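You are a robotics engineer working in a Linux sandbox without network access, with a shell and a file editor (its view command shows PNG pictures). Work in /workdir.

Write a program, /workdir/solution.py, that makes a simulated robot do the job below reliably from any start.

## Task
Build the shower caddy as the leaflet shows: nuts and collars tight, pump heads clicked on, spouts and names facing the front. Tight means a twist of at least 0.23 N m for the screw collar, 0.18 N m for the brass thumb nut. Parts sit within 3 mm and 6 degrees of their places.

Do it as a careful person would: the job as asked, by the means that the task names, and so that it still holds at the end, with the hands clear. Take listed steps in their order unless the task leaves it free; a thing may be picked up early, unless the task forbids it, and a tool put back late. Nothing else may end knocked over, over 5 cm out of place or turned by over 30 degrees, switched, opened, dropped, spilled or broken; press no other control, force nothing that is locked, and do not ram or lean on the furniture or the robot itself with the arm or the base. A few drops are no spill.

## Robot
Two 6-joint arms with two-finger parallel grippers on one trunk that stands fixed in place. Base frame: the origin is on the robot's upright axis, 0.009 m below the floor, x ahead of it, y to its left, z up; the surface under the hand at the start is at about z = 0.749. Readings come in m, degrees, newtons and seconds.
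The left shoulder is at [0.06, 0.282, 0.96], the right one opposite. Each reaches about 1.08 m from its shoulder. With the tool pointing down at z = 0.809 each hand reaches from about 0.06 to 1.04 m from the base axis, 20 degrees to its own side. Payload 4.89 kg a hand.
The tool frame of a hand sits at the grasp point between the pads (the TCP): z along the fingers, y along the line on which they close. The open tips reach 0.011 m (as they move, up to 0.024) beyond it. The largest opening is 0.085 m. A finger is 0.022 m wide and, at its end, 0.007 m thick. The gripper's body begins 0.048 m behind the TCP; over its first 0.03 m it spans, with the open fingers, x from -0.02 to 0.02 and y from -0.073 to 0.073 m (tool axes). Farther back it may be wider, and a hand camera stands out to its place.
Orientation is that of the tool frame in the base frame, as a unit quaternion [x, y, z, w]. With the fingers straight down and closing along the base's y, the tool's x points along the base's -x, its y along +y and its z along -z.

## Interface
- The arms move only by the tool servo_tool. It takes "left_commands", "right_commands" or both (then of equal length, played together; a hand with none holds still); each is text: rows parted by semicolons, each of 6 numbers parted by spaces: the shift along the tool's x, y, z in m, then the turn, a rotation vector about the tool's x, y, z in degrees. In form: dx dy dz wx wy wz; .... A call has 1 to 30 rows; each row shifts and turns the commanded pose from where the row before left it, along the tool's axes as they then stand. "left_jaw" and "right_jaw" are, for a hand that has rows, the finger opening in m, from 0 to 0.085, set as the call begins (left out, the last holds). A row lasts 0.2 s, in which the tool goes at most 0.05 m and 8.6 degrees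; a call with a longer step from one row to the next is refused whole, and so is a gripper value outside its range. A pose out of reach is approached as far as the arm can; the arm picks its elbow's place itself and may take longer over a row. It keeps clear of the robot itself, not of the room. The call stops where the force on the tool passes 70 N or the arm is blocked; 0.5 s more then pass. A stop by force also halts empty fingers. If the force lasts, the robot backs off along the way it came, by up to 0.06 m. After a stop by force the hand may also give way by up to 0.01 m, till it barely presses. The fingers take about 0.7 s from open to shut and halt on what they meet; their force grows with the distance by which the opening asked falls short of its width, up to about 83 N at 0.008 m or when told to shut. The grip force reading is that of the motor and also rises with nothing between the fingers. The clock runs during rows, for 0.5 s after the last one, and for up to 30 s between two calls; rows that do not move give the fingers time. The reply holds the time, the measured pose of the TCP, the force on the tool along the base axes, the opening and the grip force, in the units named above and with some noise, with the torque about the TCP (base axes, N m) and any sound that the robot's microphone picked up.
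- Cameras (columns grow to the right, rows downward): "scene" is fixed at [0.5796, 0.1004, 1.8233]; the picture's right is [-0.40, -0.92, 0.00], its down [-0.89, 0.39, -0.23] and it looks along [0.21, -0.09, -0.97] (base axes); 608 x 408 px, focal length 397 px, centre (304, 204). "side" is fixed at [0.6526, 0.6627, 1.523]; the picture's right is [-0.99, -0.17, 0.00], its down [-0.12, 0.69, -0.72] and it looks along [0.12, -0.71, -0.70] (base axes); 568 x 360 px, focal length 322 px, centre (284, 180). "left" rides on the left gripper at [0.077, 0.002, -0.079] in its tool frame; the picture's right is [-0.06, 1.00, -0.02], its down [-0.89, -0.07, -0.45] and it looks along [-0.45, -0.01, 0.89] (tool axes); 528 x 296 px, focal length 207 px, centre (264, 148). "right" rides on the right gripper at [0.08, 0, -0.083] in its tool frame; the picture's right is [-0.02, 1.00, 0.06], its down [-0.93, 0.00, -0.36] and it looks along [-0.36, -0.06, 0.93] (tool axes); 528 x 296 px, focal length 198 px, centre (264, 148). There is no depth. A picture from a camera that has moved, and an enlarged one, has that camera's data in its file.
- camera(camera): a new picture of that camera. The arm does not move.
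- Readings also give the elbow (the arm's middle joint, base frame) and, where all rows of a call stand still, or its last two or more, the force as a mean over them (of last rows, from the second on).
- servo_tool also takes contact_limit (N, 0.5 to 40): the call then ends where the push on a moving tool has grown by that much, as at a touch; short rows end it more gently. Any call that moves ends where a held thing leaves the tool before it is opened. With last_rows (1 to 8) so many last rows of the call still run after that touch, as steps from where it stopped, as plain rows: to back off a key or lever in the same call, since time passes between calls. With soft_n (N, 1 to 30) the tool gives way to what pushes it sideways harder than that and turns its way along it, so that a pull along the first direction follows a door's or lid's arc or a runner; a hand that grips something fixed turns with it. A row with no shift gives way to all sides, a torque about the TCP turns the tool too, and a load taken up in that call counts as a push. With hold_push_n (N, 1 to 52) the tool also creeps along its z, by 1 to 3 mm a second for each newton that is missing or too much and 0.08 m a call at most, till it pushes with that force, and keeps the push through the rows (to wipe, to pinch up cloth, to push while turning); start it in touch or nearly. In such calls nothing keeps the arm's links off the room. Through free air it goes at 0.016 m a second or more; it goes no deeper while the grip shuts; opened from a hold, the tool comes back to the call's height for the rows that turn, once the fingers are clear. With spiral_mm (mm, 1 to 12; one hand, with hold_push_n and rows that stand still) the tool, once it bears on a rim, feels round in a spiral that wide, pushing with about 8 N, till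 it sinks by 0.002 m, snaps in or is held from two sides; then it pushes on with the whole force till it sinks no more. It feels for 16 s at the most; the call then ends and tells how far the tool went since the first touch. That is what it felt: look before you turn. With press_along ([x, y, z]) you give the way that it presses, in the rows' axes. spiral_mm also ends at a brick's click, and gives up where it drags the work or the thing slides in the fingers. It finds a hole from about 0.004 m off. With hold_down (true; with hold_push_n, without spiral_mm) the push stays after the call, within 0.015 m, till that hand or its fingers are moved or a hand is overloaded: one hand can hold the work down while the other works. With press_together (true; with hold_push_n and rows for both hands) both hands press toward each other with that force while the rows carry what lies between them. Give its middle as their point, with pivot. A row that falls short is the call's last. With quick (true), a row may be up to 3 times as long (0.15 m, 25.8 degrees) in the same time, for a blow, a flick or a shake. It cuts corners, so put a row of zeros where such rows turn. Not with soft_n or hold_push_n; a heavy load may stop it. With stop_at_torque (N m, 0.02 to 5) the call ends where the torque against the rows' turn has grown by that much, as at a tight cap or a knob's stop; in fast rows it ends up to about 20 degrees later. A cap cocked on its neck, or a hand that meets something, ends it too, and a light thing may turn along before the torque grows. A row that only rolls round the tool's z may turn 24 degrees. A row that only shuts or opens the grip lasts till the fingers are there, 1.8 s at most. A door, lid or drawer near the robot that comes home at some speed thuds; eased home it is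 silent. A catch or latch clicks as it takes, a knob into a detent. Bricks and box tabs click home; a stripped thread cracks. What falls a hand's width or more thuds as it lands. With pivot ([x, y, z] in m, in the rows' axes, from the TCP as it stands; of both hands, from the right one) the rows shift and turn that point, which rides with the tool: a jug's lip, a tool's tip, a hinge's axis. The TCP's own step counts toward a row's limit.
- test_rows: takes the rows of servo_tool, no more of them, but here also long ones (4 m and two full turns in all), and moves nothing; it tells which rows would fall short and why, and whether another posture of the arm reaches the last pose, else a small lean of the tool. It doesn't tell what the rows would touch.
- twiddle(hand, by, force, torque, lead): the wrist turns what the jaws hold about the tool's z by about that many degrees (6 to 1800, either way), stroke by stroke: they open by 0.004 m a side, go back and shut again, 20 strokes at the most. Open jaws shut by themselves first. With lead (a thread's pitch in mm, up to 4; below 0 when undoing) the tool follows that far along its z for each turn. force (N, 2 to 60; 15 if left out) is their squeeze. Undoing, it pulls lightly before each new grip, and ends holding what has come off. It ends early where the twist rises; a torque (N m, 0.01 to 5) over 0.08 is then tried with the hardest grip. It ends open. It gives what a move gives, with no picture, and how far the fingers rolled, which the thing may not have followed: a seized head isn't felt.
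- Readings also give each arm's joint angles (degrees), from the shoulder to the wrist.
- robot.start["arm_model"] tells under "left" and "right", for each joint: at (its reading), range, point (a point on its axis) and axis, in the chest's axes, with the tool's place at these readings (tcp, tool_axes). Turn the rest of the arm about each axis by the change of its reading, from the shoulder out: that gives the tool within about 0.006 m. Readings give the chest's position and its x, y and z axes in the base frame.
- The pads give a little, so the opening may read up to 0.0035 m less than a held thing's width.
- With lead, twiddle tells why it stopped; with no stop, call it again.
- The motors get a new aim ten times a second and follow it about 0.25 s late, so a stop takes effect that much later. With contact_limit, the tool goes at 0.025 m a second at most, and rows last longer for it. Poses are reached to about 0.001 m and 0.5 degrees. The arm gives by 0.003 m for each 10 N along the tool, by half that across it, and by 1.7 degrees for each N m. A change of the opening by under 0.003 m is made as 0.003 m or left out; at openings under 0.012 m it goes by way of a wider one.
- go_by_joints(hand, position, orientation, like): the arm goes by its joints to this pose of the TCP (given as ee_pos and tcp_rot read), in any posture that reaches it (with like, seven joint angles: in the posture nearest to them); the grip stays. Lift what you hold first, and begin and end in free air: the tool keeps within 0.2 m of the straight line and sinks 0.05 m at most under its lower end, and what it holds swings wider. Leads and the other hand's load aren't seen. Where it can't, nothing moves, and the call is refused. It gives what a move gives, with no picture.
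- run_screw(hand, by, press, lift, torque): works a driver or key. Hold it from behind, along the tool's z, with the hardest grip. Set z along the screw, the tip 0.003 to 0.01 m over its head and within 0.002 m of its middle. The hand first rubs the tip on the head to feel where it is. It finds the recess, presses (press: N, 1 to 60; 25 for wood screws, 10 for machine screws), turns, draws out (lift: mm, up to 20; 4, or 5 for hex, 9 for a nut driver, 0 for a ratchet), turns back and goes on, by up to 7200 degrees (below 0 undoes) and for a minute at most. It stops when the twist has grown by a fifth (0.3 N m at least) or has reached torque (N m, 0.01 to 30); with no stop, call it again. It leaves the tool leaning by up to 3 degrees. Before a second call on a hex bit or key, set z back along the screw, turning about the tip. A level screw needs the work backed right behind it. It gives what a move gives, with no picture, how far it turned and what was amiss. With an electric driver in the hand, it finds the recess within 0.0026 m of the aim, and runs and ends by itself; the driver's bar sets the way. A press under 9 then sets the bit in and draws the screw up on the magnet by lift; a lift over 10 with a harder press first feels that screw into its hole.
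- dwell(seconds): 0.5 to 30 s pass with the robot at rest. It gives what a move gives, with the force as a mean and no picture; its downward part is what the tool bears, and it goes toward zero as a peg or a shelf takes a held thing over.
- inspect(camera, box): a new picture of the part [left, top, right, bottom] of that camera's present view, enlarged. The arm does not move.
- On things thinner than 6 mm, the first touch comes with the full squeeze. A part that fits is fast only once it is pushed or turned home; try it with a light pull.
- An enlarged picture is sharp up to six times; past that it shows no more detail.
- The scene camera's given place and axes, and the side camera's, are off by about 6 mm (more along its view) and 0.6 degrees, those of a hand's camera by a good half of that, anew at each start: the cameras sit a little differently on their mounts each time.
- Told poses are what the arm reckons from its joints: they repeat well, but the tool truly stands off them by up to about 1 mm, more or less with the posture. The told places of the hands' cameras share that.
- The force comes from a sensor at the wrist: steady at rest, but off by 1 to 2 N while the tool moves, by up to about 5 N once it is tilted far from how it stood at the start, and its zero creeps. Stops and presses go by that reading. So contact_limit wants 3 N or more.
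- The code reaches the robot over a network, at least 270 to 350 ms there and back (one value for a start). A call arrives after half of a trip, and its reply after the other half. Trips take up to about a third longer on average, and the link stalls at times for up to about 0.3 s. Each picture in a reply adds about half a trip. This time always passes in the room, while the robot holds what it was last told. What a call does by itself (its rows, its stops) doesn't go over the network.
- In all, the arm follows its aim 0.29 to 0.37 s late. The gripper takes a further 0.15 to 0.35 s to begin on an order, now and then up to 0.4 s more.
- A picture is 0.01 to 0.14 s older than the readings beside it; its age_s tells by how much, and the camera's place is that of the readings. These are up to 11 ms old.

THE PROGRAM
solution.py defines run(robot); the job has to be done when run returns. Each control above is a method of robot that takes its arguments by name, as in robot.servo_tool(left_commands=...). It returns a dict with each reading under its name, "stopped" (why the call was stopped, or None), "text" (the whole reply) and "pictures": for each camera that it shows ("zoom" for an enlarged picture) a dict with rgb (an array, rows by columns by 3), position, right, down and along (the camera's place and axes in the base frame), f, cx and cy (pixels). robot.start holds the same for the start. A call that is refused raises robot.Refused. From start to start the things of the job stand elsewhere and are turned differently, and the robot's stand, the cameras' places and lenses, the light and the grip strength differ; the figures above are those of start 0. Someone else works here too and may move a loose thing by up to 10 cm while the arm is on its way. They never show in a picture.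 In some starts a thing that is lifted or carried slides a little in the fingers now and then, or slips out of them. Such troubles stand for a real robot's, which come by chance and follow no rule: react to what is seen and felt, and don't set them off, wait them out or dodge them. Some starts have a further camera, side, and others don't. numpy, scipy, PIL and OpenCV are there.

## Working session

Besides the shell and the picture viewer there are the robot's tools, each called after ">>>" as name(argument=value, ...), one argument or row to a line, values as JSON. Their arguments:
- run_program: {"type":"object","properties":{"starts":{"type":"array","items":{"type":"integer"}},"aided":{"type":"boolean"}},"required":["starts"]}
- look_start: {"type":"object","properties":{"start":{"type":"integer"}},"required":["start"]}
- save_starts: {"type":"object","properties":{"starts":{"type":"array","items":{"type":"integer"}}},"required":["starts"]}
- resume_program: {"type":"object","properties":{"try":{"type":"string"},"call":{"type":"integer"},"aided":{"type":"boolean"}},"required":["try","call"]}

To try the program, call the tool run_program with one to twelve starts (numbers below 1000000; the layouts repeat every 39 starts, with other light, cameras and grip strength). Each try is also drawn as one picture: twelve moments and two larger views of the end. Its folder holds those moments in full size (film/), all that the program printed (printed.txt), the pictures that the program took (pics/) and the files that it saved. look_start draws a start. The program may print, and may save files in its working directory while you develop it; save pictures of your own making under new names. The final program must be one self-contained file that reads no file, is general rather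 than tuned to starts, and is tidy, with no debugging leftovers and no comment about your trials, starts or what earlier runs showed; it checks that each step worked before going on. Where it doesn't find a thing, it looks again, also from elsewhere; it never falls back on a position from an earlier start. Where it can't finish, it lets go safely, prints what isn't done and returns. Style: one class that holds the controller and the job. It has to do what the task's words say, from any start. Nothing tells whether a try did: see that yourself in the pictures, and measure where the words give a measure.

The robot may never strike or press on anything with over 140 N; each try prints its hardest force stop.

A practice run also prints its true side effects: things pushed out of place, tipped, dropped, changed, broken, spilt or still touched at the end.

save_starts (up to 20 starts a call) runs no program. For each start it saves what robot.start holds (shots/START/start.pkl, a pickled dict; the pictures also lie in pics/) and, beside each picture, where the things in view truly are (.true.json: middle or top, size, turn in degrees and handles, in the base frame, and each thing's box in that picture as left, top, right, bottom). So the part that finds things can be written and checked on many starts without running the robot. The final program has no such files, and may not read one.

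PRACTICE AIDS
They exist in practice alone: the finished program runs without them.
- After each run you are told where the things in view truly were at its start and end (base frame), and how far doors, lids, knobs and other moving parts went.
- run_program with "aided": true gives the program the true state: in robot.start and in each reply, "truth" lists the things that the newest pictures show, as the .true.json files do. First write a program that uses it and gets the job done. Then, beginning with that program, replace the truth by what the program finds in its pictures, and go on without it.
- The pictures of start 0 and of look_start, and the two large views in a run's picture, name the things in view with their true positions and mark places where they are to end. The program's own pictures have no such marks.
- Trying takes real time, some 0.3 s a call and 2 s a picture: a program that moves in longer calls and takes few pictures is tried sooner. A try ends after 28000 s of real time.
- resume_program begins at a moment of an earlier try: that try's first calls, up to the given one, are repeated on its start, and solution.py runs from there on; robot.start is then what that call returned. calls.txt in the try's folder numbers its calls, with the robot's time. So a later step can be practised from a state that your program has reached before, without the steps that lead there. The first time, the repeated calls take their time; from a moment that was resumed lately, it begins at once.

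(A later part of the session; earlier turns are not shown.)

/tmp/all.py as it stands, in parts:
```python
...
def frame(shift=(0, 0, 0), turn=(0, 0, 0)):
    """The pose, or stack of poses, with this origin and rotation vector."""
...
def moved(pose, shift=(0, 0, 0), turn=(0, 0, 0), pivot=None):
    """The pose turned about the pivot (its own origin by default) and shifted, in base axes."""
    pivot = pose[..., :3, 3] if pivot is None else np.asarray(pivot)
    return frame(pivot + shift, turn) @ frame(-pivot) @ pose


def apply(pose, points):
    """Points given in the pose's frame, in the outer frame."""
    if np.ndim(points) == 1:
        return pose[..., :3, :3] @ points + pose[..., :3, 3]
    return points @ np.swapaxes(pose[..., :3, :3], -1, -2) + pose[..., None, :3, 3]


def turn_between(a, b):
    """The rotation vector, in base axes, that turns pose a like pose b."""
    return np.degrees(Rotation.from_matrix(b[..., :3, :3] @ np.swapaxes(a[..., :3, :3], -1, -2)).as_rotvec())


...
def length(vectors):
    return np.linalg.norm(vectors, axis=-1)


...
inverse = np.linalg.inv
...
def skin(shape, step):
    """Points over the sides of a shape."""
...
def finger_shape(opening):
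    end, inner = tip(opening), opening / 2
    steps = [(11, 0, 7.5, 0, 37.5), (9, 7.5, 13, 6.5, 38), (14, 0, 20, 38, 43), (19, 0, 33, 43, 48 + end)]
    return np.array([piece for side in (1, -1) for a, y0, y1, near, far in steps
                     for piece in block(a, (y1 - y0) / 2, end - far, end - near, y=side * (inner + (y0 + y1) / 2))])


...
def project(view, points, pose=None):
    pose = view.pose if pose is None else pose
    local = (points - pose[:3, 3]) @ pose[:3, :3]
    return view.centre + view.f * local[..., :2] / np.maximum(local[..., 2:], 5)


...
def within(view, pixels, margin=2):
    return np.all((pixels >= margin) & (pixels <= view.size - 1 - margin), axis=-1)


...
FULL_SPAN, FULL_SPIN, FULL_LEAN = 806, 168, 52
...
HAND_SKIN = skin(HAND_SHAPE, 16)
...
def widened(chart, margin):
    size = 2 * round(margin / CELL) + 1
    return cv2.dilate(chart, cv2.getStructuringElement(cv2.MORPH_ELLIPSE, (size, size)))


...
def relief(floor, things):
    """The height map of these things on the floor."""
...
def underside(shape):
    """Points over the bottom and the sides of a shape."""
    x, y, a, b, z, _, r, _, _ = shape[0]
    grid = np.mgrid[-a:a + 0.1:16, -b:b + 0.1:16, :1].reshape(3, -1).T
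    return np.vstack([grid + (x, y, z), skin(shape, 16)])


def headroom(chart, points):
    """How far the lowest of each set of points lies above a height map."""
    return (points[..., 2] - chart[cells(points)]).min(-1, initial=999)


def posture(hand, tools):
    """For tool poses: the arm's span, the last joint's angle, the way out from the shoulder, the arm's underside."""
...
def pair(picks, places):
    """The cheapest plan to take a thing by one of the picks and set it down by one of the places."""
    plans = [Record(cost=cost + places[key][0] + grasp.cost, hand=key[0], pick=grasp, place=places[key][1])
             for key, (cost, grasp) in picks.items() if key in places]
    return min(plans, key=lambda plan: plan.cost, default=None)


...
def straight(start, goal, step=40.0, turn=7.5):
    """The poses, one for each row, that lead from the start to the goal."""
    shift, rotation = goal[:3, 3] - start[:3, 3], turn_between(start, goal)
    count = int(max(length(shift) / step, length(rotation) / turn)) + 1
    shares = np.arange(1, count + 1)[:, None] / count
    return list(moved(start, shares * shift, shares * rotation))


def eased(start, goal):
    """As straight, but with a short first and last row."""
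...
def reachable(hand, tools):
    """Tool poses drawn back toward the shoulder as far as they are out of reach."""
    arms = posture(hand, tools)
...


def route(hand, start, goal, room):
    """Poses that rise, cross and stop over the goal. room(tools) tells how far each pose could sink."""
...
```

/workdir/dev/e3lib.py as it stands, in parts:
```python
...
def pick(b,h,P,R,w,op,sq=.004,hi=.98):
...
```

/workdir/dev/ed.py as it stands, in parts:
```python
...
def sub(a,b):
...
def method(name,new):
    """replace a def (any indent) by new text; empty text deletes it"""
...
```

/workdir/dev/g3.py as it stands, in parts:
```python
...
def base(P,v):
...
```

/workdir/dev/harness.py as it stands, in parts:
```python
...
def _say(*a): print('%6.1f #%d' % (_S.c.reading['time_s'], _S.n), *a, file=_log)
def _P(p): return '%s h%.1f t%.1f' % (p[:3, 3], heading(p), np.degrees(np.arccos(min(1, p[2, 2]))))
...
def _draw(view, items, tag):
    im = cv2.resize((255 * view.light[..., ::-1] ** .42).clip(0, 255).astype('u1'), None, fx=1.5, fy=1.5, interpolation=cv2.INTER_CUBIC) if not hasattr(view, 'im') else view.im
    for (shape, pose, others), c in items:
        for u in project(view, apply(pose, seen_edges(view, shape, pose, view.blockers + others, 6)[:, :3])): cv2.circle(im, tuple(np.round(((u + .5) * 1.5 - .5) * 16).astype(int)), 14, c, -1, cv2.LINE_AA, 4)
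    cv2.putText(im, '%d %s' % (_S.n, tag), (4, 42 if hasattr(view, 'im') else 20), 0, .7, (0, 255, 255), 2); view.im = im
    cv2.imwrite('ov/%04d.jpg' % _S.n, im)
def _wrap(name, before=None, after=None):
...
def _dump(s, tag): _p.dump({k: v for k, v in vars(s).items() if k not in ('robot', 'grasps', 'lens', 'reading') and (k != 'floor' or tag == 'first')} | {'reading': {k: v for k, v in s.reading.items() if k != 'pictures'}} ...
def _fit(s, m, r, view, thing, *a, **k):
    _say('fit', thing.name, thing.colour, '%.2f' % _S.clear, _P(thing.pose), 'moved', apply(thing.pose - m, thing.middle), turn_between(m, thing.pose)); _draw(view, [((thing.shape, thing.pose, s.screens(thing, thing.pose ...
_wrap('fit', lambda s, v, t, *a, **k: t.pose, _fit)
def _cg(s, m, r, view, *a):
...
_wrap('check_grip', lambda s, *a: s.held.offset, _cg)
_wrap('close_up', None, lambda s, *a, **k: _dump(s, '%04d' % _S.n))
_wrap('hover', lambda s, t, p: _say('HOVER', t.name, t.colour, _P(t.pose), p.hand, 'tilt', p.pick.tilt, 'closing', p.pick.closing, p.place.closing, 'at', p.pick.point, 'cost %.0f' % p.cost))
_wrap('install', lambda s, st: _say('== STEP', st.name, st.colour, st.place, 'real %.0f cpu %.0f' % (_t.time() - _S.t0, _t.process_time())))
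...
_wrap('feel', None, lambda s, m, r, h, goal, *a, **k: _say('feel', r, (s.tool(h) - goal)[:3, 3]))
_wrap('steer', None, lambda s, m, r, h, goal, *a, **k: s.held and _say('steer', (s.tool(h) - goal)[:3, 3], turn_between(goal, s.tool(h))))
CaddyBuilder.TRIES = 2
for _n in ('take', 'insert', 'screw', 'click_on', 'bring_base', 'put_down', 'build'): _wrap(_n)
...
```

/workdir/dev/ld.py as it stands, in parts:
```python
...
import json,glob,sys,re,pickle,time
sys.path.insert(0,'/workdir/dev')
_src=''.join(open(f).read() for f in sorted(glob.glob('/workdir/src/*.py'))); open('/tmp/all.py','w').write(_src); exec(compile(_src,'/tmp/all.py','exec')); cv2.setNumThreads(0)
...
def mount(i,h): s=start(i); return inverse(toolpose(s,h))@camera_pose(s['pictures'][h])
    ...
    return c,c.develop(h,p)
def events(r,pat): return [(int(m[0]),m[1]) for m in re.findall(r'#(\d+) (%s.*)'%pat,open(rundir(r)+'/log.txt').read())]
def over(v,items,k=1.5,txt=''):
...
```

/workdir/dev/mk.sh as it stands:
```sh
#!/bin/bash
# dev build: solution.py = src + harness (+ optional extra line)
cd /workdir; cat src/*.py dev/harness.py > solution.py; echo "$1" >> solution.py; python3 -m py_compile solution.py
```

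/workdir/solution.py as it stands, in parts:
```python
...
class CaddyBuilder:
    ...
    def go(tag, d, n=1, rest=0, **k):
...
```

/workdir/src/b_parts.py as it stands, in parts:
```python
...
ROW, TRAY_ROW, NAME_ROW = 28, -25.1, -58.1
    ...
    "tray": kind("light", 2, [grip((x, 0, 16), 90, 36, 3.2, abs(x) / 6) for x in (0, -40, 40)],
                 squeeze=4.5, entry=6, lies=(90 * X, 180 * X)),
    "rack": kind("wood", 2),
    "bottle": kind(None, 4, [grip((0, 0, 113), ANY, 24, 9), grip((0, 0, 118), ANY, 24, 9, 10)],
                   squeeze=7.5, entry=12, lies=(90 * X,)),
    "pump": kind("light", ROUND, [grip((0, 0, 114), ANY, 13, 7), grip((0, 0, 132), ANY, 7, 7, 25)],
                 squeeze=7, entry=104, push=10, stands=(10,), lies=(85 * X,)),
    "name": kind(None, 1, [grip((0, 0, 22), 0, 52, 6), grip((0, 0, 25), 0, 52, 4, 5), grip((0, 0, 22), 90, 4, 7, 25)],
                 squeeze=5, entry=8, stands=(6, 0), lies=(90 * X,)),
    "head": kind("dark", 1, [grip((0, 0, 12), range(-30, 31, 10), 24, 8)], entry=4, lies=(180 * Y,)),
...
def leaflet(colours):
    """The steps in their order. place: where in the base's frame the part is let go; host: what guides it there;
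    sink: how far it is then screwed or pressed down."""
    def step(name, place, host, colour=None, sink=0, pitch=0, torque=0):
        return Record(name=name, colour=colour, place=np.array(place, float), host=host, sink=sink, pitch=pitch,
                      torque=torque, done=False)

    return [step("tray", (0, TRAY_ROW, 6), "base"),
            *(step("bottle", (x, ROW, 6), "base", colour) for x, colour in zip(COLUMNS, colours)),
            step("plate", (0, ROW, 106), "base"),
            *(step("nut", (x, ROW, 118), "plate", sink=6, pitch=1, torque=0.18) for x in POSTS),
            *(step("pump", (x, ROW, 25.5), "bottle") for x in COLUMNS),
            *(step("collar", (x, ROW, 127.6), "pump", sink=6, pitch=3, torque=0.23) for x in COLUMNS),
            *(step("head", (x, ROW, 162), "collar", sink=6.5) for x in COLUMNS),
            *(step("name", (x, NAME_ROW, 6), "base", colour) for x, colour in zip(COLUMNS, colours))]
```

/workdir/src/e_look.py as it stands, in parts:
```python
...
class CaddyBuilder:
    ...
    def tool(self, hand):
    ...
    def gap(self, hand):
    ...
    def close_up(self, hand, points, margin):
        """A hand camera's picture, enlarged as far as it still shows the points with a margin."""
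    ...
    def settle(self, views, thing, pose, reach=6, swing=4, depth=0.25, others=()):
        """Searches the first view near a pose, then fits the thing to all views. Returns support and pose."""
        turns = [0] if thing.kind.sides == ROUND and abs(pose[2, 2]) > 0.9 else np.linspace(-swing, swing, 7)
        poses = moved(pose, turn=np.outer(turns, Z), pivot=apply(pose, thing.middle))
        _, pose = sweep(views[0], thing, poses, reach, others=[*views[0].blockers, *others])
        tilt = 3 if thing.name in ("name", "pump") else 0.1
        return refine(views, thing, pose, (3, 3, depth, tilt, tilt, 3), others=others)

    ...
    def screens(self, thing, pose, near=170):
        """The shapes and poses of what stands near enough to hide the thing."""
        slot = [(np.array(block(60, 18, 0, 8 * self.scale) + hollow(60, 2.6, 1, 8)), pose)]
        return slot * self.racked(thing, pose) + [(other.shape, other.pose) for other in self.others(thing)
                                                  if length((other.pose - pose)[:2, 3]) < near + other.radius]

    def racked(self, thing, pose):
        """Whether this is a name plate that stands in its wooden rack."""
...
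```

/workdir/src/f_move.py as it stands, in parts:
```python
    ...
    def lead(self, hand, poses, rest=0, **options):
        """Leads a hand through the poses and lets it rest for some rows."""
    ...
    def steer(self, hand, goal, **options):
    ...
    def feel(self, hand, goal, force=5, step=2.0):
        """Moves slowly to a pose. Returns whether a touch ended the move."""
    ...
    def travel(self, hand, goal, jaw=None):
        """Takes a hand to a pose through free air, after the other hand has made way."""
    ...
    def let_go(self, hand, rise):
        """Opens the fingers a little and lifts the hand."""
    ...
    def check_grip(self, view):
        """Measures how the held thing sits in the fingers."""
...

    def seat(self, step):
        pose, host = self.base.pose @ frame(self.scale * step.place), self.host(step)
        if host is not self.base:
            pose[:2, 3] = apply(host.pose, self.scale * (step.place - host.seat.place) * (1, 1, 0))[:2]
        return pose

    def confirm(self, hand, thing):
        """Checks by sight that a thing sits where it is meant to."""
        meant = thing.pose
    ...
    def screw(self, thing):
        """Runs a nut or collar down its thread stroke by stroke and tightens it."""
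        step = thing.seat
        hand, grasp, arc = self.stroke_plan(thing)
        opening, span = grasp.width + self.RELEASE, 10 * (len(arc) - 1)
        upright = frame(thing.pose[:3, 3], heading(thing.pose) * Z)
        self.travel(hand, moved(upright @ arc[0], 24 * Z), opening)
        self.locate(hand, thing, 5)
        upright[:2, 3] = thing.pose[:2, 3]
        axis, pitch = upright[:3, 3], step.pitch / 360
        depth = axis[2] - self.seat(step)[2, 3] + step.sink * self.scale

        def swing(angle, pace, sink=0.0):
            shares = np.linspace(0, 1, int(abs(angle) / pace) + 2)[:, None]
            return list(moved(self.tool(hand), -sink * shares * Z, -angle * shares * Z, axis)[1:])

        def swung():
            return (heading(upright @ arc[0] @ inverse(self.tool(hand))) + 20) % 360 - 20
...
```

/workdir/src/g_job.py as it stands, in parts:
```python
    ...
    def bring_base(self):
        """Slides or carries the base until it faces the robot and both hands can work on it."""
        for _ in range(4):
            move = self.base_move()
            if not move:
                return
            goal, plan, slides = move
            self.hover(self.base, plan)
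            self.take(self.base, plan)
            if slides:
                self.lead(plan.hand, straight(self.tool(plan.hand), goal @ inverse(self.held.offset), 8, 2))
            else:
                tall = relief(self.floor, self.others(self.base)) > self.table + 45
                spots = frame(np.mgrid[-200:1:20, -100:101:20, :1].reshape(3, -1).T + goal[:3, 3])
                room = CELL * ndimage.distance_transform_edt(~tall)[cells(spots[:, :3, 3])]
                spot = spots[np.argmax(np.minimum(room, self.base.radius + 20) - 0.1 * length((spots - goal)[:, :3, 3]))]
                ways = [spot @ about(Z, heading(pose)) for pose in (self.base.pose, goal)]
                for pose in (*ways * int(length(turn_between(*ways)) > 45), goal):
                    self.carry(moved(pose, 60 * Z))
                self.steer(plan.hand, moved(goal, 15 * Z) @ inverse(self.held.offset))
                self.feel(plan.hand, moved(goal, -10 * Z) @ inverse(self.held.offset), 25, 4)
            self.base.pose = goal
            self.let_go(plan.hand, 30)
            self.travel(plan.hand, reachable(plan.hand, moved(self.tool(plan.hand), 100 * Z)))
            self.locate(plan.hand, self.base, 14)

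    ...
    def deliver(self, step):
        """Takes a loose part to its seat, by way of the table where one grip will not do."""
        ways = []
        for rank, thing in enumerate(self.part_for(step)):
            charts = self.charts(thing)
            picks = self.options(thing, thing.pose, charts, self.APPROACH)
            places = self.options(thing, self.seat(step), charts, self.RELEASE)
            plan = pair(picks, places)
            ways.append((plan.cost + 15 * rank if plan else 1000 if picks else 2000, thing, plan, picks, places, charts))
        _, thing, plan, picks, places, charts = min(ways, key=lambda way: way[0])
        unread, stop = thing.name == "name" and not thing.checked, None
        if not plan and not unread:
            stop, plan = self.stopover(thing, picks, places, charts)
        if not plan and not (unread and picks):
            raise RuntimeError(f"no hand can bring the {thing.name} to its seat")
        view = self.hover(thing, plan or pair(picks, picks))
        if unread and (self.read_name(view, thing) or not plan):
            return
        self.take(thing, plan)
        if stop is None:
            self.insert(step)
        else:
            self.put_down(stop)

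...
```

```bash
cd /workdir
cat > /tmp/e.py <<'EOF'
import sys; sys.path.insert(0,'/workdir/dev')
from ed import *
method('fit','''
    def fit(self, views, thing, reach):
        """Measures a thing that should be within reach of where it is thought to be."""
        clear, pose = self.settle(views, thing, thing.pose, reach, depth=2 if len(views) > 1 else 0.25,
                                  others=self.screens(thing, thing.pose))
        if clear < 0.35:
            raise RuntimeError(f"the {thing.name} is not where it should be")
        thing.pose = pose
''')
method('locate','''
    def look_from(self, hand, poses, points, margin):
        """Close-ups of the points from each pose, the last one first. The hand stands at the first pose."""
        views = [self.close_up(hand, points, margin)]
        for pose in poses[1:]:
            self.steer(hand, pose)
            views.insert(0, self.close_up(hand, points, margin))
        return views

    def locate(self, hand, thing, reach):
        """Measures a thing from where the hand is and from beside that."""
        poses = self.vantages(hand, self.tool(hand), self.gap(hand))[::-1]
        self.fit(self.look_from(hand, poses, self.visible(thing), reach + 3)[::-1], thing, reach)

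    def visible(self, thing):
        """The corners of a thing, less those that are sunk in a bottle or a rack."""
        low = 95 * self.scale if thing.name == "pump" and thing.pose[2, 2] > 0.9 else 0
        return apply(thing.pose, thing.corners[thing.corners[:, 2] >= low])
''')
sub('''        tilt = 3 if thing.name in ("name", "pump") else 0.1
''','''        tilt = 3 if thing.name == "name" or thing.name == "pump" and not thing.seat else 0.1
''')
sub('''        return slot * self.racked(thing, pose) + [(other.shape, other.pose) for other in self.others(thing)
                                                  if length((other.pose - pose)[:2, 3]) < near + other.radius]''',
'''        around = [(other.shape, other.pose) for other in self.others(thing, self.held and self.held.thing)
                  if length((other.pose - pose)[:2, 3]) < near + other.radius]
        return around + slot * self.racked(thing, pose)''')
method('path','''
    def clearance(self, hand, opening, margin):
        """A function that tells how far the hand, with what it holds, could sink from each of some poses."""
        held = self.held if self.held and self.held.hand == hand else None
        chart = widened(relief(self.floor, self.others(held and held.thing)), margin)
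        points = np.vstack([skin(finger_shape(opening), 8), HAND_SKIN]
                           + ([apply(held.offset, underside(held.thing.shape))] if held else []))
        return lambda tools: np.minimum(headroom(chart, apply(tools, points)),
                                        headroom(chart, posture(hand, tools).underside))

    def vantages(self, hand, home, opening):
        """Poses to look from: one beside the home pose, if there is room for that, and the home pose."""
        clearance, shares, choices = self.clearance(hand, opening, 8), np.linspace(0.2, 1, 9), []
        for shift in (60, -60, 40, -40):
            way = moved(home, np.outer(shift * shares, home[:3, 1]))
            rise = max(np.max((4 - clearance(way)) / shares), 0)
            pose = moved(way[-1], rise * Z)
            if rise < 50 and posture(hand, pose).span < FULL_SPAN + 6:
                choices.append((rise - 0.7 * abs(shift) + 0.01 * posture(hand, pose).span, pose))
        return [pose for _, pose in sorted(choices, key=lambda choice: choice[0])[:1]] + [home]

    def path(self, hand, goal, opening):
        """Poses that take a hand, and what it holds, over all that is in the way and down to the goal."""
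        start, clearance = self.tool(hand), self.clearance(hand, opening, 12)

        def room(tools):
            if self.held and self.held.hand == hand:
                return clearance(tools) - (30 if self.held.thing is self.base else 16)
            return np.minimum(clearance(tools) - 25, tools[:, 2, 3] - self.table - 170)

        way = route(hand, start, goal, room)
        poses = eased(start, way[0])
        for a, b in zip(way, way[1:]):
            poses += straight(a, b, 48, 8.4)
        return poses + eased(way[-1], goal)
''')
method('hover','''
    def hover(self, hand, home, opening, thing, reach):
        """Brings the open hand to a pose over a thing and measures the thing on arriving. Returns the last picture."""
        poses = self.vantages(hand, reachable(hand, home), opening)
        self.travel(hand, poses[0], opening)
        views = self.look_from(hand, poses, self.visible(thing), reach + 3)
        self.fit(views, thing, reach)
        return views[0]

    def reach_for(self, thing, plan):
        home = moved(thing.pose @ plan.pick.pose, np.clip(thing.radius, 40, 135) * Z)
        return self.hover(plan.hand, home, plan.pick.width + self.APPROACH, thing, 14)
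''')
sub("            self.hover(self.base, plan)\n","            self.reach_for(self.base, plan)\n")
sub("self.hover(thing, plan or pair(picks, picks))","self.reach_for(thing, plan or pair(picks, picks))")
sub('''        self.travel(hand, moved(upright @ arc[0], 24 * Z), opening)
        self.locate(hand, thing, 5)
        upright[:2, 3] = thing.pose[:2, 3]
''','''        self.hover(hand, moved(upright @ arc[0], 30 * Z), opening, thing, 5)
        upright[:3, 3] = thing.pose[:3, 3]
''')
method('insert','''
    def line_up(self, step):
        """Carries the held thing over its seat and measures both there."""
        hand, thing, host = self.held.hand, self.held.thing, self.host(step)
        entry = thing.kind.entry * self.scale
        above = moved(self.seat(step), (entry + 10) * Z)
        poses = self.vantages(hand, above @ inverse(self.held.offset), self.gap(hand))
        self.travel(hand, poses[0])
        mouth = apply(moved(above, -32 * Z), thing.corners * (1, 1, 0))
        views = self.look_from(hand, poses, np.vstack([mouth, apply(above, thing.corners)]), 14)
        self.check_grip(views[0])
        for view in views:
            view.blockers.append((thing.shape, view.tool @ self.held.offset))
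        if within(views[0], project(views[0], mouth)).any():
            self.fit(views, host, 6)

    def seek(self, hand, goal, kind):
        """Lowers the held thing into its seat. Where it catches, it is lifted and tried at the likeliest spot left."""
        spots = np.mgrid[-4:4.1:0.4, -4:4.1:0.4, :1].reshape(3, -1).T * kind.play
        chance = np.exp(-0.5 * (length(spots) / kind.play / 1.5) ** 2)
        reach = np.exp(-(length(spots[:, None] - spots) / kind.play) ** 4)
        aim = np.zeros(3)
        for _ in range(10):
            self.feel(hand, moved(goal, aim - Z), kind.push, 2 if kind.entry < 50 else 4)
            off = (self.tool(hand) - goal)[:3, 3]
            if off[2] < 3:
                return True
            chance *= 1 - 0.9 * np.exp(-(length(spots[:, :2] - off[:2]) / kind.play) ** 4)
            aim = spots[np.argmax(reach @ chance)]
            self.lead(hand, [moved(self.tool(hand), 2 * Z), moved(goal, aim + (off[2] + 2) * Z)])
        return False

    def insert(self, step):
        """Sets the held thing into its seat, lets go and looks whether it is there."""
        hand, thing = self.held.hand, self.held.thing
        for _ in range(3):
            self.line_up(step)
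            goal = self.seat(step) @ inverse(self.held.offset)
            self.steer(hand, moved(goal, (thing.kind.entry * self.scale + 3) * Z))
            if self.seek(hand, goal, thing.kind):
                break
        else:
            raise RuntimeError(f"the {thing.name} does not go in")
        thing.pose, thing.seat = self.seat(step), step
        self.let_go(hand, 40)
        self.confirm(hand, thing)
''')
method('seat','''
    def seat(self, step):
        """The pose in which a step's part is let go."""
        pose, host = self.base.pose @ frame(self.scale * step.place), self.host(step)
        if host is not self.base:
            pose[:3, 3] = apply(host.pose, self.scale * (step.place - host.seat.place))
        return pose
''')
sub('''step("head", (x, ROW, 162), "collar", sink=6.5)''','''step("head", (x, ROW, 162), "pump", sink=6.5)''')
method('kind','''
def kind(colour, sides, grips=(), squeeze=6, entry=0, play=0.55, push=4, stands=(0,), lies=()):
    """sides: in how many turns it looks the same; entry: how far above its seat it meets its guide; play: its
    clearance there; stands: heights at which it may stand at first; lies: turns into which it may fall."""
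    return Record(colour=colour, sides=sides, grips=grips, squeeze=squeeze, entry=entry, play=play, push=push,
                  stands=stands, lies=lies)
''')
sub("squeeze=4.5, entry=6,","squeeze=4.5, entry=6, play=0.8,")
sub("squeeze=7.5, entry=12,","squeeze=7.5, entry=12, play=0.8,")
sub("squeeze=7, entry=104,","squeeze=7, entry=104, play=1.5,")
sub("squeeze=5, entry=8,","squeeze=5, entry=8, play=0.8,")
h=open('/workdir/dev/harness.py').read()
a=h.index("def _fit("); b=h.index("_wrap('fit'")
h=h[:a]+'''def _fit(s, m, r, views, thing, *a, **k):
    mid = Z * 115 * s.scale if thing.name == 'pump' else thing.middle
    _say('fit', thing.name, thing.colour, '%.2f' % _S.clear, _P(thing.pose), 'moved', apply(thing.pose - m, mid), turn_between(m, thing.pose), [v.n for v in views])
    for view in views: _draw(view, [((thing.shape, thing.pose, s.screens(thing, thing.pose)), (0, 0, 255))], '%s %.2f' % (thing.name, _S.clear))
'''+h[b:]
h=h.replace("'%d %s' % (_S.n, tag)","'%d %s' % (view.n, tag)").replace("'ov/%04d.jpg' % _S.n","'ov/%04d.jpg' % view.n")
h=h.replace("_wrap('close_up', None, lambda s, *a, **k: _dump(s, '%04d' % _S.n))","_wrap('close_up', None, lambda s, *a, **k: _dump(s, '%04d' % _S.n)); _wrap('develop', None, lambda s, m, r, *a: setattr(r, 'n', _S.n))")
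h=h.replace("_wrap('hover',","_wrap('reach_for',")
h=h.replace("_wrap('steer', None, lambda s, m, r, h, goal, *a, **k: s.held and _say('steer', (s.tool(h) - goal)[:3, 3], turn_between(goal, s.tool(h))))\n","_wrap('seek', None, lambda s, m, r, h, goal, *a, **k: _say('SEEK', r, (s.tool(h) - goal)[:3, 3], turn_between(goal, s.tool(h))))\n_wrap('read_name', None, lambda s, m, r, v, t: _say('NAME', t.colour, t.checked, r))\n")
open('/workdir/dev/harness.py','w').write(h)
EOF
python3 /tmp/e.py; cat dev/sim.py; cat dev/s1.py
```

```text
# kinematic dry run of the planner on a saved first look
from ld import *
import multiprocessing as mp
class Fake:
    class Refused(Exception): pass
    def __init__(s,c): s.c=c; s.t=0; s.out=[]
    def servo_tool(s,**k):
        c=s.c; r={'stopped':None,'text':'snap'}
        for h in HANDS:
            if h+'_commands' not in k: continue
            rows=np.array([[float(x) for x in a.split()] for a in k[h+'_commands'].split(';')]); T=c.tool(h); q=3 if k.get('quick') else 1
            for a in rows:
                assert length(a[:3])<=.05*q and length(a[3:])<=max(8.6*q,24*(length(a[3:5])<1e-3)),(a,k.keys())
                T=T@frame(1000*a[:3],a[3:]); p=posture(h,T)
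                if p.span>816 or abs(p.spin)>174: s.out.append('[span %.0f spin %.0f]'%(p.span,p.spin))
            r[h+'_ee_pos']=T[:3,3]/1000; r[h+'_tcp_rot']=Rotation.from_matrix(T[:3,:3]).as_quat()
            if h+'_jaw' in k: r[h+'_finger_gap']=k[h+'_jaw']
        s.t+=.85+.2*len(rows); return r
def load(f):
    c=CaddyBuilder(Record(start=start(0))); d=pickle.load(open(f,'rb'))
    for k in ('scale','table','floor','things','base'): setattr(c,k,d[k])
    for t in c.things: vars(t).update(vars(c.new_thing(t.name,t.colour)),pose=t.pose)
    return c
def dry(f):
    c=load(f); R=c.robot=Fake(c); o=R.out; t0=time.process_time(); rng=np.random.default_rng(len(f)+int(c.table*100))
    c.station_both(*c.PARK)
    c.close_up=c.fit=c.check_grip=c.confirm=c.watch=lambda *a,**k:None
    def rn(v,t):
        t.checked=True
        if rng.random()<.5: t.pose=t.pose@about(Z,180); return True
    c.read_name=rn; tk=c.take
    def take(t,p):
        j=c.jaws; c.jaws=lambda h,w:j(h,p.pick.width); tk(t,p); c.jaws=j; o.append('%s:%s%d(%.0f)'%(t.name[:3],p.hand[0],p.pick.tilt,p.cost))
    c.take=take
    def screw(t):
        h,g,arc=c.stroke_plan(t); o.append('~%s%d/%d'%(h[0],g.tilt,10*len(arc)-10)); t.pose=moved(t.pose,-6*Z)
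    c.screw=screw; b=lambda:'(%.0f,%.0f,%.0f)'%(*c.base.pose[:2,3],heading(c.base.pose))
    o.append(b())
    try: c.bring_base()
    except RuntimeError as e: o.append('!!'+str(e))
    o.append(b())
    for s in c.steps:
        try: c.install(s)
        except (RuntimeError,ValueError) as e: o.append('!!'+str(e)[:40])
    return '%s t%.0f cpu%.0f '%(re.findall(r'\d+',f)[-1],R.t,time.process_time()-t0)+' '.join(o)
if __name__=='__main__':
    for r in mp.Pool(2).imap(dry,sys.argv[1:]): print(r,flush=True)
from ld import *
from scipy.optimize import least_squares
def shape(w,rc,rs,top,rb,rn,zn):
    a=np.radians([0,30,60,90]); 
    return turned([(0,rc-rb),(rb,rc)]+[(top-rs+rs*np.sin(t),rc-rs+rs*np.cos(t)) for t in a],a=w-rc,b=w-rc)+turned([(top,rn),(zn-1,rn),(zn,rn-1)])+bore(8.5,60,zn)
def sdf(q,p):
    w,rc,rs,top,rb,rn,zn=q
    d=abs(p[...,:2])-(w-rc); f=length(np.maximum(d,0))+np.minimum(d.max(-1),0)-rc; z=p[...,2]
    e=np.stack([f+rs,z-top+rs],-1); body=np.maximum(length(np.maximum(e,0))+np.minimum(e.max(-1),0)-rs,np.maximum(-z,(f+rb-z)*.707))
    r=length(p[...,:2])-rn; neck=np.maximum(np.maximum(r,z-zn),np.maximum(80-z,(r+1+z-zn)*.707))
    return np.minimum(body,neck)
D=[]
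for r in ('013_1','013_2','013_3','013_4'):
    ev=events(r,'fit bottle')
    for n,l in ev[:3]+ev[3:][-3:]:
        c,v=moment(r,n); t=c.known('bottle',l.split()[2])[0]
        if not t.seat and t.pose[2,2]>.99: D.append((c,v,t))
q=np.array([24,8,8,98,1,12,123.])
for it in range(3):
    SHAPES['bottle']=shape(*np.r_[q[:2],min(q[2],q[1]-.1),q[3:]]); R=[]; cl=[]
    for c,v,t in D:
        vars(t).update(vars(c.new_thing('bottle',t.colour)),pose=t.pose); s,t.pose=c.settle([v],t,t.pose,6,8,.1,c.screens(t,t.pose)); cl.append(s)
        E=seen_edges(v,t.shape,t.pose,v.blockers+c.screens(t,t.pose)); px,n=edge_pixels(v,E,t.pose)
        m=fill(np.zeros(v.size[::-1],'u1'),silhouette(v,t,t.pose),1); rim=sample(cv2.erode(m,np.ones((5,5))),px,0)==0
        miss,clear=nearest_edges(v,px,n,2); k=rim&(clear>.5); px=(px+n*miss[:,None])[k]
        ray=unit(np.c_[(px-v.centre)/v.f,np.ones(len(px))]@v.pose[:3,:3].T); d=length(apply(t.pose,E[k,:3])-v.pose[:3,3])
        R.append(v.pose[:3,3]+ray[:,None]*(d[:,None]+np.linspace(-14,14,113))[...,None])
    def res(x): return np.concatenate([sdf(x[:7],apply(inverse(moved(t.pose,y[:3],y[3]*Z)),P.reshape(-1,3)).reshape(P.shape)/c.scale).min(1) for (c,v,t),P,y in zip(D,R,x[7:].reshape(-1,4))]+[x[9::4]*1.])
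    o=least_squares(res,np.r_[q,np.zeros(4*len(D))],loss='soft_l1',f_scale=.2,max_nfev=12); q=o.x[:7]; print(len(D),q,np.median(abs(o.fun)),np.array(cl))
mont([over(v,[(t,t.pose,[])]) for c,v,t in D[::3][:4]],2,'view/a.png')
```

```bash
cd /workdir && python3 - <<'EOF'
s=open('dev/sim.py').read()
s=s.replace("r={'stopped':None,'text':'snap'}","r=dict(c.reading,stopped=None,text='snap')")
s=s.replace("c.close_up=c.fit=c.check_grip=c.confirm=c.watch=lambda *a,**k:None","c.fit=c.check_grip=c.confirm=c.watch=lambda *a,**k:None\n    c.close_up=lambda h,*a:Record(blockers=[],tool=c.tool(h),pose=c.tool(h)@c.mount[h],f=200,centre=np.array([264,148]),size=np.array([528,296]))")
open('dev/sim.py','w').write(s)
EOF
cd dev && python3 sim.py ../runs/014_start[12]/ov/first.pkl; cd .. && dev/mk.sh
cat > dev/sum.py <<'EOF'
# one line per step of a run's log:  python3 dev/sum.py 016
import sys,re,glob
for d in sorted(glob.glob('/workdir/runs/%s*'%sys.argv[1].replace('_','_start')),key=lambda d:int(d.split('start')[-1])):
    t=open(d+'/log.txt').read(); out=[]
    for i,p in enumerate(re.split(r'(?m)^(?=.*== STEP)',t)):
        m=re.search(r'STEP (\w+)',p); n=m[1][:3] if m else 'pre'
        hv=''.join(h[0]+x for h,x in re.findall(r'HOVER.* (left|right) tilt (\S+)',p))
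        pk=[a.count(' feel ') for a in re.findall(r'(?s) grip ((?:(?! grip ).)*?)SEEK',p)]
        sc=re.search(r'SCREW (.)\S+ tilt (\S+) arc (\d+)',p)
        out.append(n+':'+hv+(' p'+'+'.join(map(str,pk)) if pk and pk!=[1] else '')+(' ~%s%s/%sx%d'%(*sc.groups(),p.count('quick=')+1) if sc else '')+''.join(' [#%s %s]'%(a,re.sub(r"RuntimeError\(.|stopped in row \d+ |; the comm.*|.\)$",'',b)[:60]) for a,b in re.findall(r'#(\d+) !!! \w+ (.*)',p)))
    print(d.split('start')[-1],'|',', '.join(out),'|',t.strip().split('\n')[-1][:40].strip())
EOF
```

```text
1 t606 cpu9 (853,-27,-79) (853,-27,-79) tra:r0(3) bot:l-5(5) bot:l-15(9) bot:l-25(15) pla:l-25(17) nut:l0(1) ~l0/300 nut:r-10(5) ~r0/300 pum:r-25(13) pum:r-20(10) pum:r-15(8) col:l-10(9) ~l0/300 col:l-20(14) ~r-20/150 col:r-25(18) ~r-10/160 hea:l-10(5) hea:l-20(12) hea:r-10(7) nam:r0(7) nam:r-20(10) nam:r0(30) nam:r-25(38) nam:r0(8) nam:r-25(22)
2 t502 cpu6 (846,14,-81) (846,14,-81) tra:l0(2) bot:l-10(5) bot:l-10(6) bot:l-20(10) pla:l-20(13) nut:l0(0) ~l0/300 nut:r-10(5) ~r0/300 pum:r-25(13) pum:r-20(10) pum:r-20(10) col:l-5(7) ~l0/300 col:l-15(12) ~l-15/150 col:l-20(16) ~r-10/150 hea:l-5(4) hea:l-15(8) hea:l25(20) nam:r-25(17) nam:r-25(22) nam:r-25(22)
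```

>>> run_program(
  starts=[1,2,4,7],
)

```text
start 1: the program ran to its end; ended at 439 s after 225 calls; force stops 0; side effects: none; picture: runs/016_start1/film.png
truly, at the start (base frame, m): caddy base middle [0.853, -0.026, 0.796], turned -79.0 degrees; green caddy bottle middle [0.888, 0.196, 0.793], turned -168.0 degrees; dip tube pump middle [0.841, -0.292, 0.811], turned 19.0 degrees; green name plate middle [0.699, -0.241, 0.751], turned -109.0 degrees; orange caddy bottle middle [0.973, 0.316, 0.793], turned 60.0 degrees; dip tube pump middle [0.801, -0.329, 0.811], turned 1.0 degrees; orange name plate middle [0.644, -0.397, 0.751], turned -109.0 degrees; pink caddy bottle middle [0.845, 0.292, 0.793], turned -79.0 degrees; dip tube pump middle [0.76, -0.367, 0.811], turned 175.0 degrees; pink name plate middle [0.667, -0.331, 0.751], turned 72.0 degrees; lock plate middle [0.723, 0.028, 0.746], turned -86.0 degrees; white drip tray middle [0.635, 0.064, 0.741], turned -89.0 degrees; screw collar middle [0.781, 0.249, 0.739], turned -102.0 degrees; pump head middle [0.651, 0.234, 0.741], turned -82.0 degrees; screw collar middle [0.752, 0.318, 0.739], turned -107.0 degrees; pump head middle [0.686, 0.343, 0.741], turned -140.0 degrees
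truly, at the end (base frame, m): caddy base middle [0.84, -0.025, 0.796], turned -85.0 degrees; green caddy bottle middle [0.862, 0.047, 0.8], turned -175.0 degrees; dip tube pump middle [0.841, -0.292, 0.811], turned 19.0 degrees; green name plate middle [0.699, -0.241, 0.751], turned -109.0 degrees; orange caddy bottle middle [0.868, -0.022, 0.8], turned 5.0 degrees; dip tube pump middle [0.801, -0.329, 0.811], turned 1.0 degrees; orange name plate middle [0.644, -0.397, 0.751], turned -109.0 degrees; pink caddy bottle middle [0.873, -0.092, 0.8], turned -85.0 degrees; dip tube pump middle [0.76, -0.367, 0.811], turned 175.0 degrees; pink name plate middle [0.667, -0.331, 0.751], turned 72.0 degrees; lock plate middle [0.867, -0.022, 0.84], turned -85.0 degrees; white drip tray middle [0.814, -0.028, 0.747], turned -85.0 degrees; screw collar middle [0.781, 0.249, 0.739], turned -102.0 degrees; pump head middle [0.651, 0.234, 0.741], turned -82.0 degrees; screw collar middle [0.752, 0.318, 0.739], turned -107.0 degrees; pump head middle [0.686, 0.343, 0.741], turned -140.0 degrees
the plate is not where it should be
the plate is not where it should be
Stopped: the plate is not where it should be. Not done: nut, pump, pump, pump, collar, collar, collar, head, head, head, name, name, name

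start 2: the program ran to its end; ended at 604 s after 335 calls; force stops 0; side effects: none; picture: runs/016_start2/film.png
truly, at the start (base frame, m): caddy base middle [0.846, 0.013, 0.796], turned -81.0 degrees; green caddy bottle middle [0.954, 0.302, 0.792], turned -160.0 degrees; dip tube pump middle [0.908, -0.254, 0.81], turned -39.0 degrees; green name plate middle [0.775, -0.343, 0.752], turned 81.0 degrees; orange caddy bottle middle [0.846, 0.362, 0.792], turned 102.0 degrees; dip tube pump middle [0.939, -0.296, 0.81], turned -123.0 degrees; orange name plate middle [0.787, -0.264, 0.752], turned 81.0 degrees; pink caddy bottle middle [0.876, 0.251, 0.792], turned 3.0 degrees; dip tube pump middle [0.971, -0.339, 0.81], turned -9.0 degrees; pink name plate middle [0.799, -0.185, 0.752], turned 82.0 degrees; lock plate middle [0.653, 0.053, 0.748], turned -102.0 degrees; white drip tray middle [0.728, 0.034, 0.742], turned 90.0 degrees; screw collar middle [0.66, 0.31, 0.74], turned 59.0 degrees; pump head middle [0.682, 0.222, 0.743], turned -71.0 degrees; screw collar middle [0.814, 0.239, 0.74], turned -64.0 degrees; pump head middle [0.747, 0.212, 0.743], turned 91.0 degrees
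truly, at the end (base frame, m): caddy base middle [0.846, 0.013, 0.796], turned -82.0 degrees; green caddy bottle middle [0.862, 0.083, 0.799], turned -172.0 degrees; dip tube pump middle [0.908, -0.254, 0.81], turned -39.0 degrees; green name plate middle [0.775, -0.343, 0.752], turned 81.0 degrees; orange caddy bottle middle [0.872, 0.016, 0.799], turned 98.0 degrees; dip tube pump middle [0.939, -0.296, 0.81], turned -123.0 degrees; orange name plate middle [0.787, -0.264, 0.752], turned 81.0 degrees; pink caddy bottle middle [0.882, -0.05, 0.799], turned 8.0 degrees; dip tube pump middle [0.971, -0.339, 0.81], turned -9.0 degrees; pink name plate middle [0.799, -0.185, 0.752], turned 82.0 degrees; lock plate middle [0.872, 0.016, 0.838], turned -82.0 degrees; white drip tray middle [0.822, 0.01, 0.749], turned 98.0 degrees; screw collar middle [0.66, 0.31, 0.74], turned 59.0 degrees; pump head middle [0.682, 0.222, 0.743], turned -71.0 degrees; screw collar middle [0.814, 0.239, 0.74], turned -64.0 degrees; pump head middle [0.747, 0.212, 0.743], turned 91.0 degrees
the nut sits askew
no hand can turn the nut
Stopped: no hand can turn the nut. Not done: nut, pump, pump, pump, collar, collar, collar, head, head, head, name, name, name

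start 4: the program ran to its end; ended at 1393 s after 726 calls; force stops 0; side effects: none; picture: runs/016_start4/film.png
truly, at the start (base frame, m): caddy base middle [0.884, -0.085, 0.801], turned -91.0 degrees; green caddy bottle middle [0.817, 0.265, 0.797], turned -89.0 degrees; dip tube pump middle [0.896, -0.313, 0.816], turned -27.0 degrees; green name plate middle [0.75, -0.43, 0.755], turned 107.0 degrees; orange caddy bottle middle [0.844, 0.151, 0.797], turned -13.0 degrees; dip tube pump middle [0.916, -0.364, 0.816], turned -4.0 degrees; orange name plate middle [0.775, -0.51, 0.755], turned 107.0 degrees; pink caddy bottle middle [0.96, 0.194, 0.797], turned -159.0 degrees; dip tube pump middle [0.936, -0.416, 0.816], turned 136.0 degrees; pink name plate middle [0.726, -0.351, 0.755], turned 107.0 degrees; lock plate middle [0.725, -0.108, 0.751], turned -81.0 degrees; white drip tray middle [0.622, -0.078, 0.744], turned -87.0 degrees; screw collar middle [0.636, 0.196, 0.743], turned 37.0 degrees; pump head middle [0.701, 0.192, 0.745], turned -52.0 degrees; screw collar middle [0.63, 0.121, 0.743], turned -109.0 degrees; pump head middle [0.759, 0.151, 0.745], turned 87.0 degrees
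truly, at the end (base frame, m): caddy base middle [0.855, -0.082, 0.801], turned -84.0 degrees; green caddy bottle middle [0.876, -0.009, 0.804], turned -84.0 degrees; dip tube pump middle [0.876, -0.009, 0.832], turned -36.0 degrees; green name plate middle [0.75, -0.43, 0.755], turned 107.0 degrees; orange caddy bottle middle [0.883, -0.079, 0.804], turned 6.0 degrees; dip tube pump middle [0.883, -0.079, 0.832], turned 18.0 degrees; orange name plate middle [0.775, -0.51, 0.755], turned 107.0 degrees; pink caddy bottle middle [0.891, -0.148, 0.804], turned -174.0 degrees; dip tube pump middle [0.891, -0.149, 0.832], turned 174.0 degrees; pink name plate middle [0.726, -0.351, 0.755], turned 107.0 degrees; lock plate middle [0.883, -0.079, 0.845], turned -84.0 degrees; white drip tray middle [0.83, -0.084, 0.751], turned -84.0 degrees; screw collar middle [0.876, -0.009, 0.864], turned -157.0 degrees; pump head middle [0.867, -0.08, 0.903], turned -85.0 degrees; screw collar middle [0.883, -0.079, 0.864], turned 67.0 degrees; pump head middle [0.696, -0.114, 0.745], turned 121.0 degrees
the head does not click on
the head does not click on
the head is not where it should be
the head does not click on
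Stopped: the head does not click on. Not done: head, name, name, name

start 7: the program ran to its end; ended at 586 s after 306 calls; force stops 0; side effects: none; picture: runs/016_start7/film.png
truly, at the start (base frame, m): caddy base middle [0.902, 0.039, 0.802], turned -109.0 degrees; green caddy bottle middle [0.889, 0.33, 0.798], turned -98.0 degrees; dip tube pump middle [0.933, -0.211, 0.816], turned -130.0 degrees; green name plate middle [0.758, -0.369, 0.759], turned 87.0 degrees; orange caddy bottle middle [0.939, 0.421, 0.798], turned -24.0 degrees; dip tube pump middle [0.896, -0.248, 0.816], turned -91.0 degrees; orange name plate middle [0.761, -0.29, 0.759], turned 87.0 degrees; pink caddy bottle middle [0.755, 0.548, 0.798], turned 84.0 degrees; dip tube pump middle [0.858, -0.284, 0.816], turned -127.0 degrees; pink name plate middle [0.765, -0.211, 0.759], turned 87.0 degrees; lock plate middle [0.737, 0.033, 0.755], turned 77.0 degrees; white drip tray middle [0.659, 0.022, 0.748], turned -86.0 degrees; screw collar middle [0.813, 0.289, 0.747], turned -63.0 degrees; pump head middle [0.78, 0.21, 0.749], turned -88.0 degrees; screw collar middle [0.88, 0.386, 0.747], turned -119.0 degrees; pump head middle [0.628, 0.346, 0.749], turned -104.0 degrees
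truly, at the end (base frame, m): caddy base middle [0.783, 0.141, 0.802], turned -179.0 degrees; green caddy bottle middle [0.85, 0.115, 0.805], turned -179.0 degrees; dip tube pump middle [0.933, -0.211, 0.816], turned -130.0 degrees; green name plate middle [0.758, -0.369, 0.759], turned 87.0 degrees; orange caddy bottle middle [0.783, 0.115, 0.805], turned -179.0 degrees; dip tube pump middle [0.896, -0.248, 0.816], turned -91.0 degrees; orange name plate middle [0.761, -0.29, 0.759], turned 87.0 degrees; pink caddy bottle middle [0.716, 0.114, 0.805], turned -89.0 degrees; dip tube pump middle [0.858, -0.284, 0.816], turned -127.0 degrees; pink name plate middle [0.765, -0.211, 0.759], turned 87.0 degrees; lock plate middle [0.783, 0.114, 0.844], turned 1.0 degrees; white drip tray middle [0.782, 0.165, 0.755], turned -179.0 degrees; screw collar middle [0.813, 0.289, 0.747], turned -63.0 degrees; pump head middle [0.78, 0.213, 0.749], turned -87.0 degrees; screw collar middle [0.88, 0.386, 0.747], turned -119.0 degrees; pump head middle [0.628, 0.346, 0.749], turned -104.0 degrees
the nut does not get tight
no hand can turn the nut
Stopped: no hand can turn the nut. Not done: nut, nut, pump, pump, pump, collar, collar, collar, head, head, head, name, name, name
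```

```bash
cd /workdir && python3 dev/sum.py 016
```

```text
1 | pre:, tra:r0, bot:l-5, bot:l-15, bot:l-25, pla:l-25, nut:l0 ~l0/300x8, nut:r-10 [#183 the plate is not where it should be], nut:r-10 [#216 the plate is not where it should be] | 439.1 #225 END real 504 cpu 31
2 | pre:, tra:l0, bot:l-10, bot:l-10, bot:l-20, pla:l-20 p2, nut:l0 p10+10+1 ~l0/300x8, nut:r-10 p10+10+1 ~r0/300x7 [#318 the nut sits askew], nut: [#334 no hand can turn the nut] | 604.3 #335 END real 744 cpu 32
4 | pre:r-5, tra:r0, bot:l-15, bot:l-25, bot:l-35, pla:r0, nut:l-10 p10+10+7 ~l0/300x12, nut:r-5 p10+10+10 ~r0/300x10, pum:r-20, pum:r-15, pum:r-10, col:r-15 p2 ~r-15/140x7, col:r-10 p2 ~r0/300x4, col:r-5 ~r0/300x4, hea:r-15 [#596 the head does not click on], hea:, hea:r-10 [#651 the head does not click on], hea:, hea:r-10 [#695 the head is not where it should be], hea: [#723 the head does not click on] | 1392.9 #726 END real 1811 cpu 46
7 | pre:l-15, tra:r-5, bot:l-15 p10+10+5, bot:l-15, bot:l-25, pla:r-30, nut:l-15 ~l0/300x19 [#289 the nut does not get tight], nut: [#305 no hand can turn the nut] | 586.2 #306 END real 742 cpu 33
```

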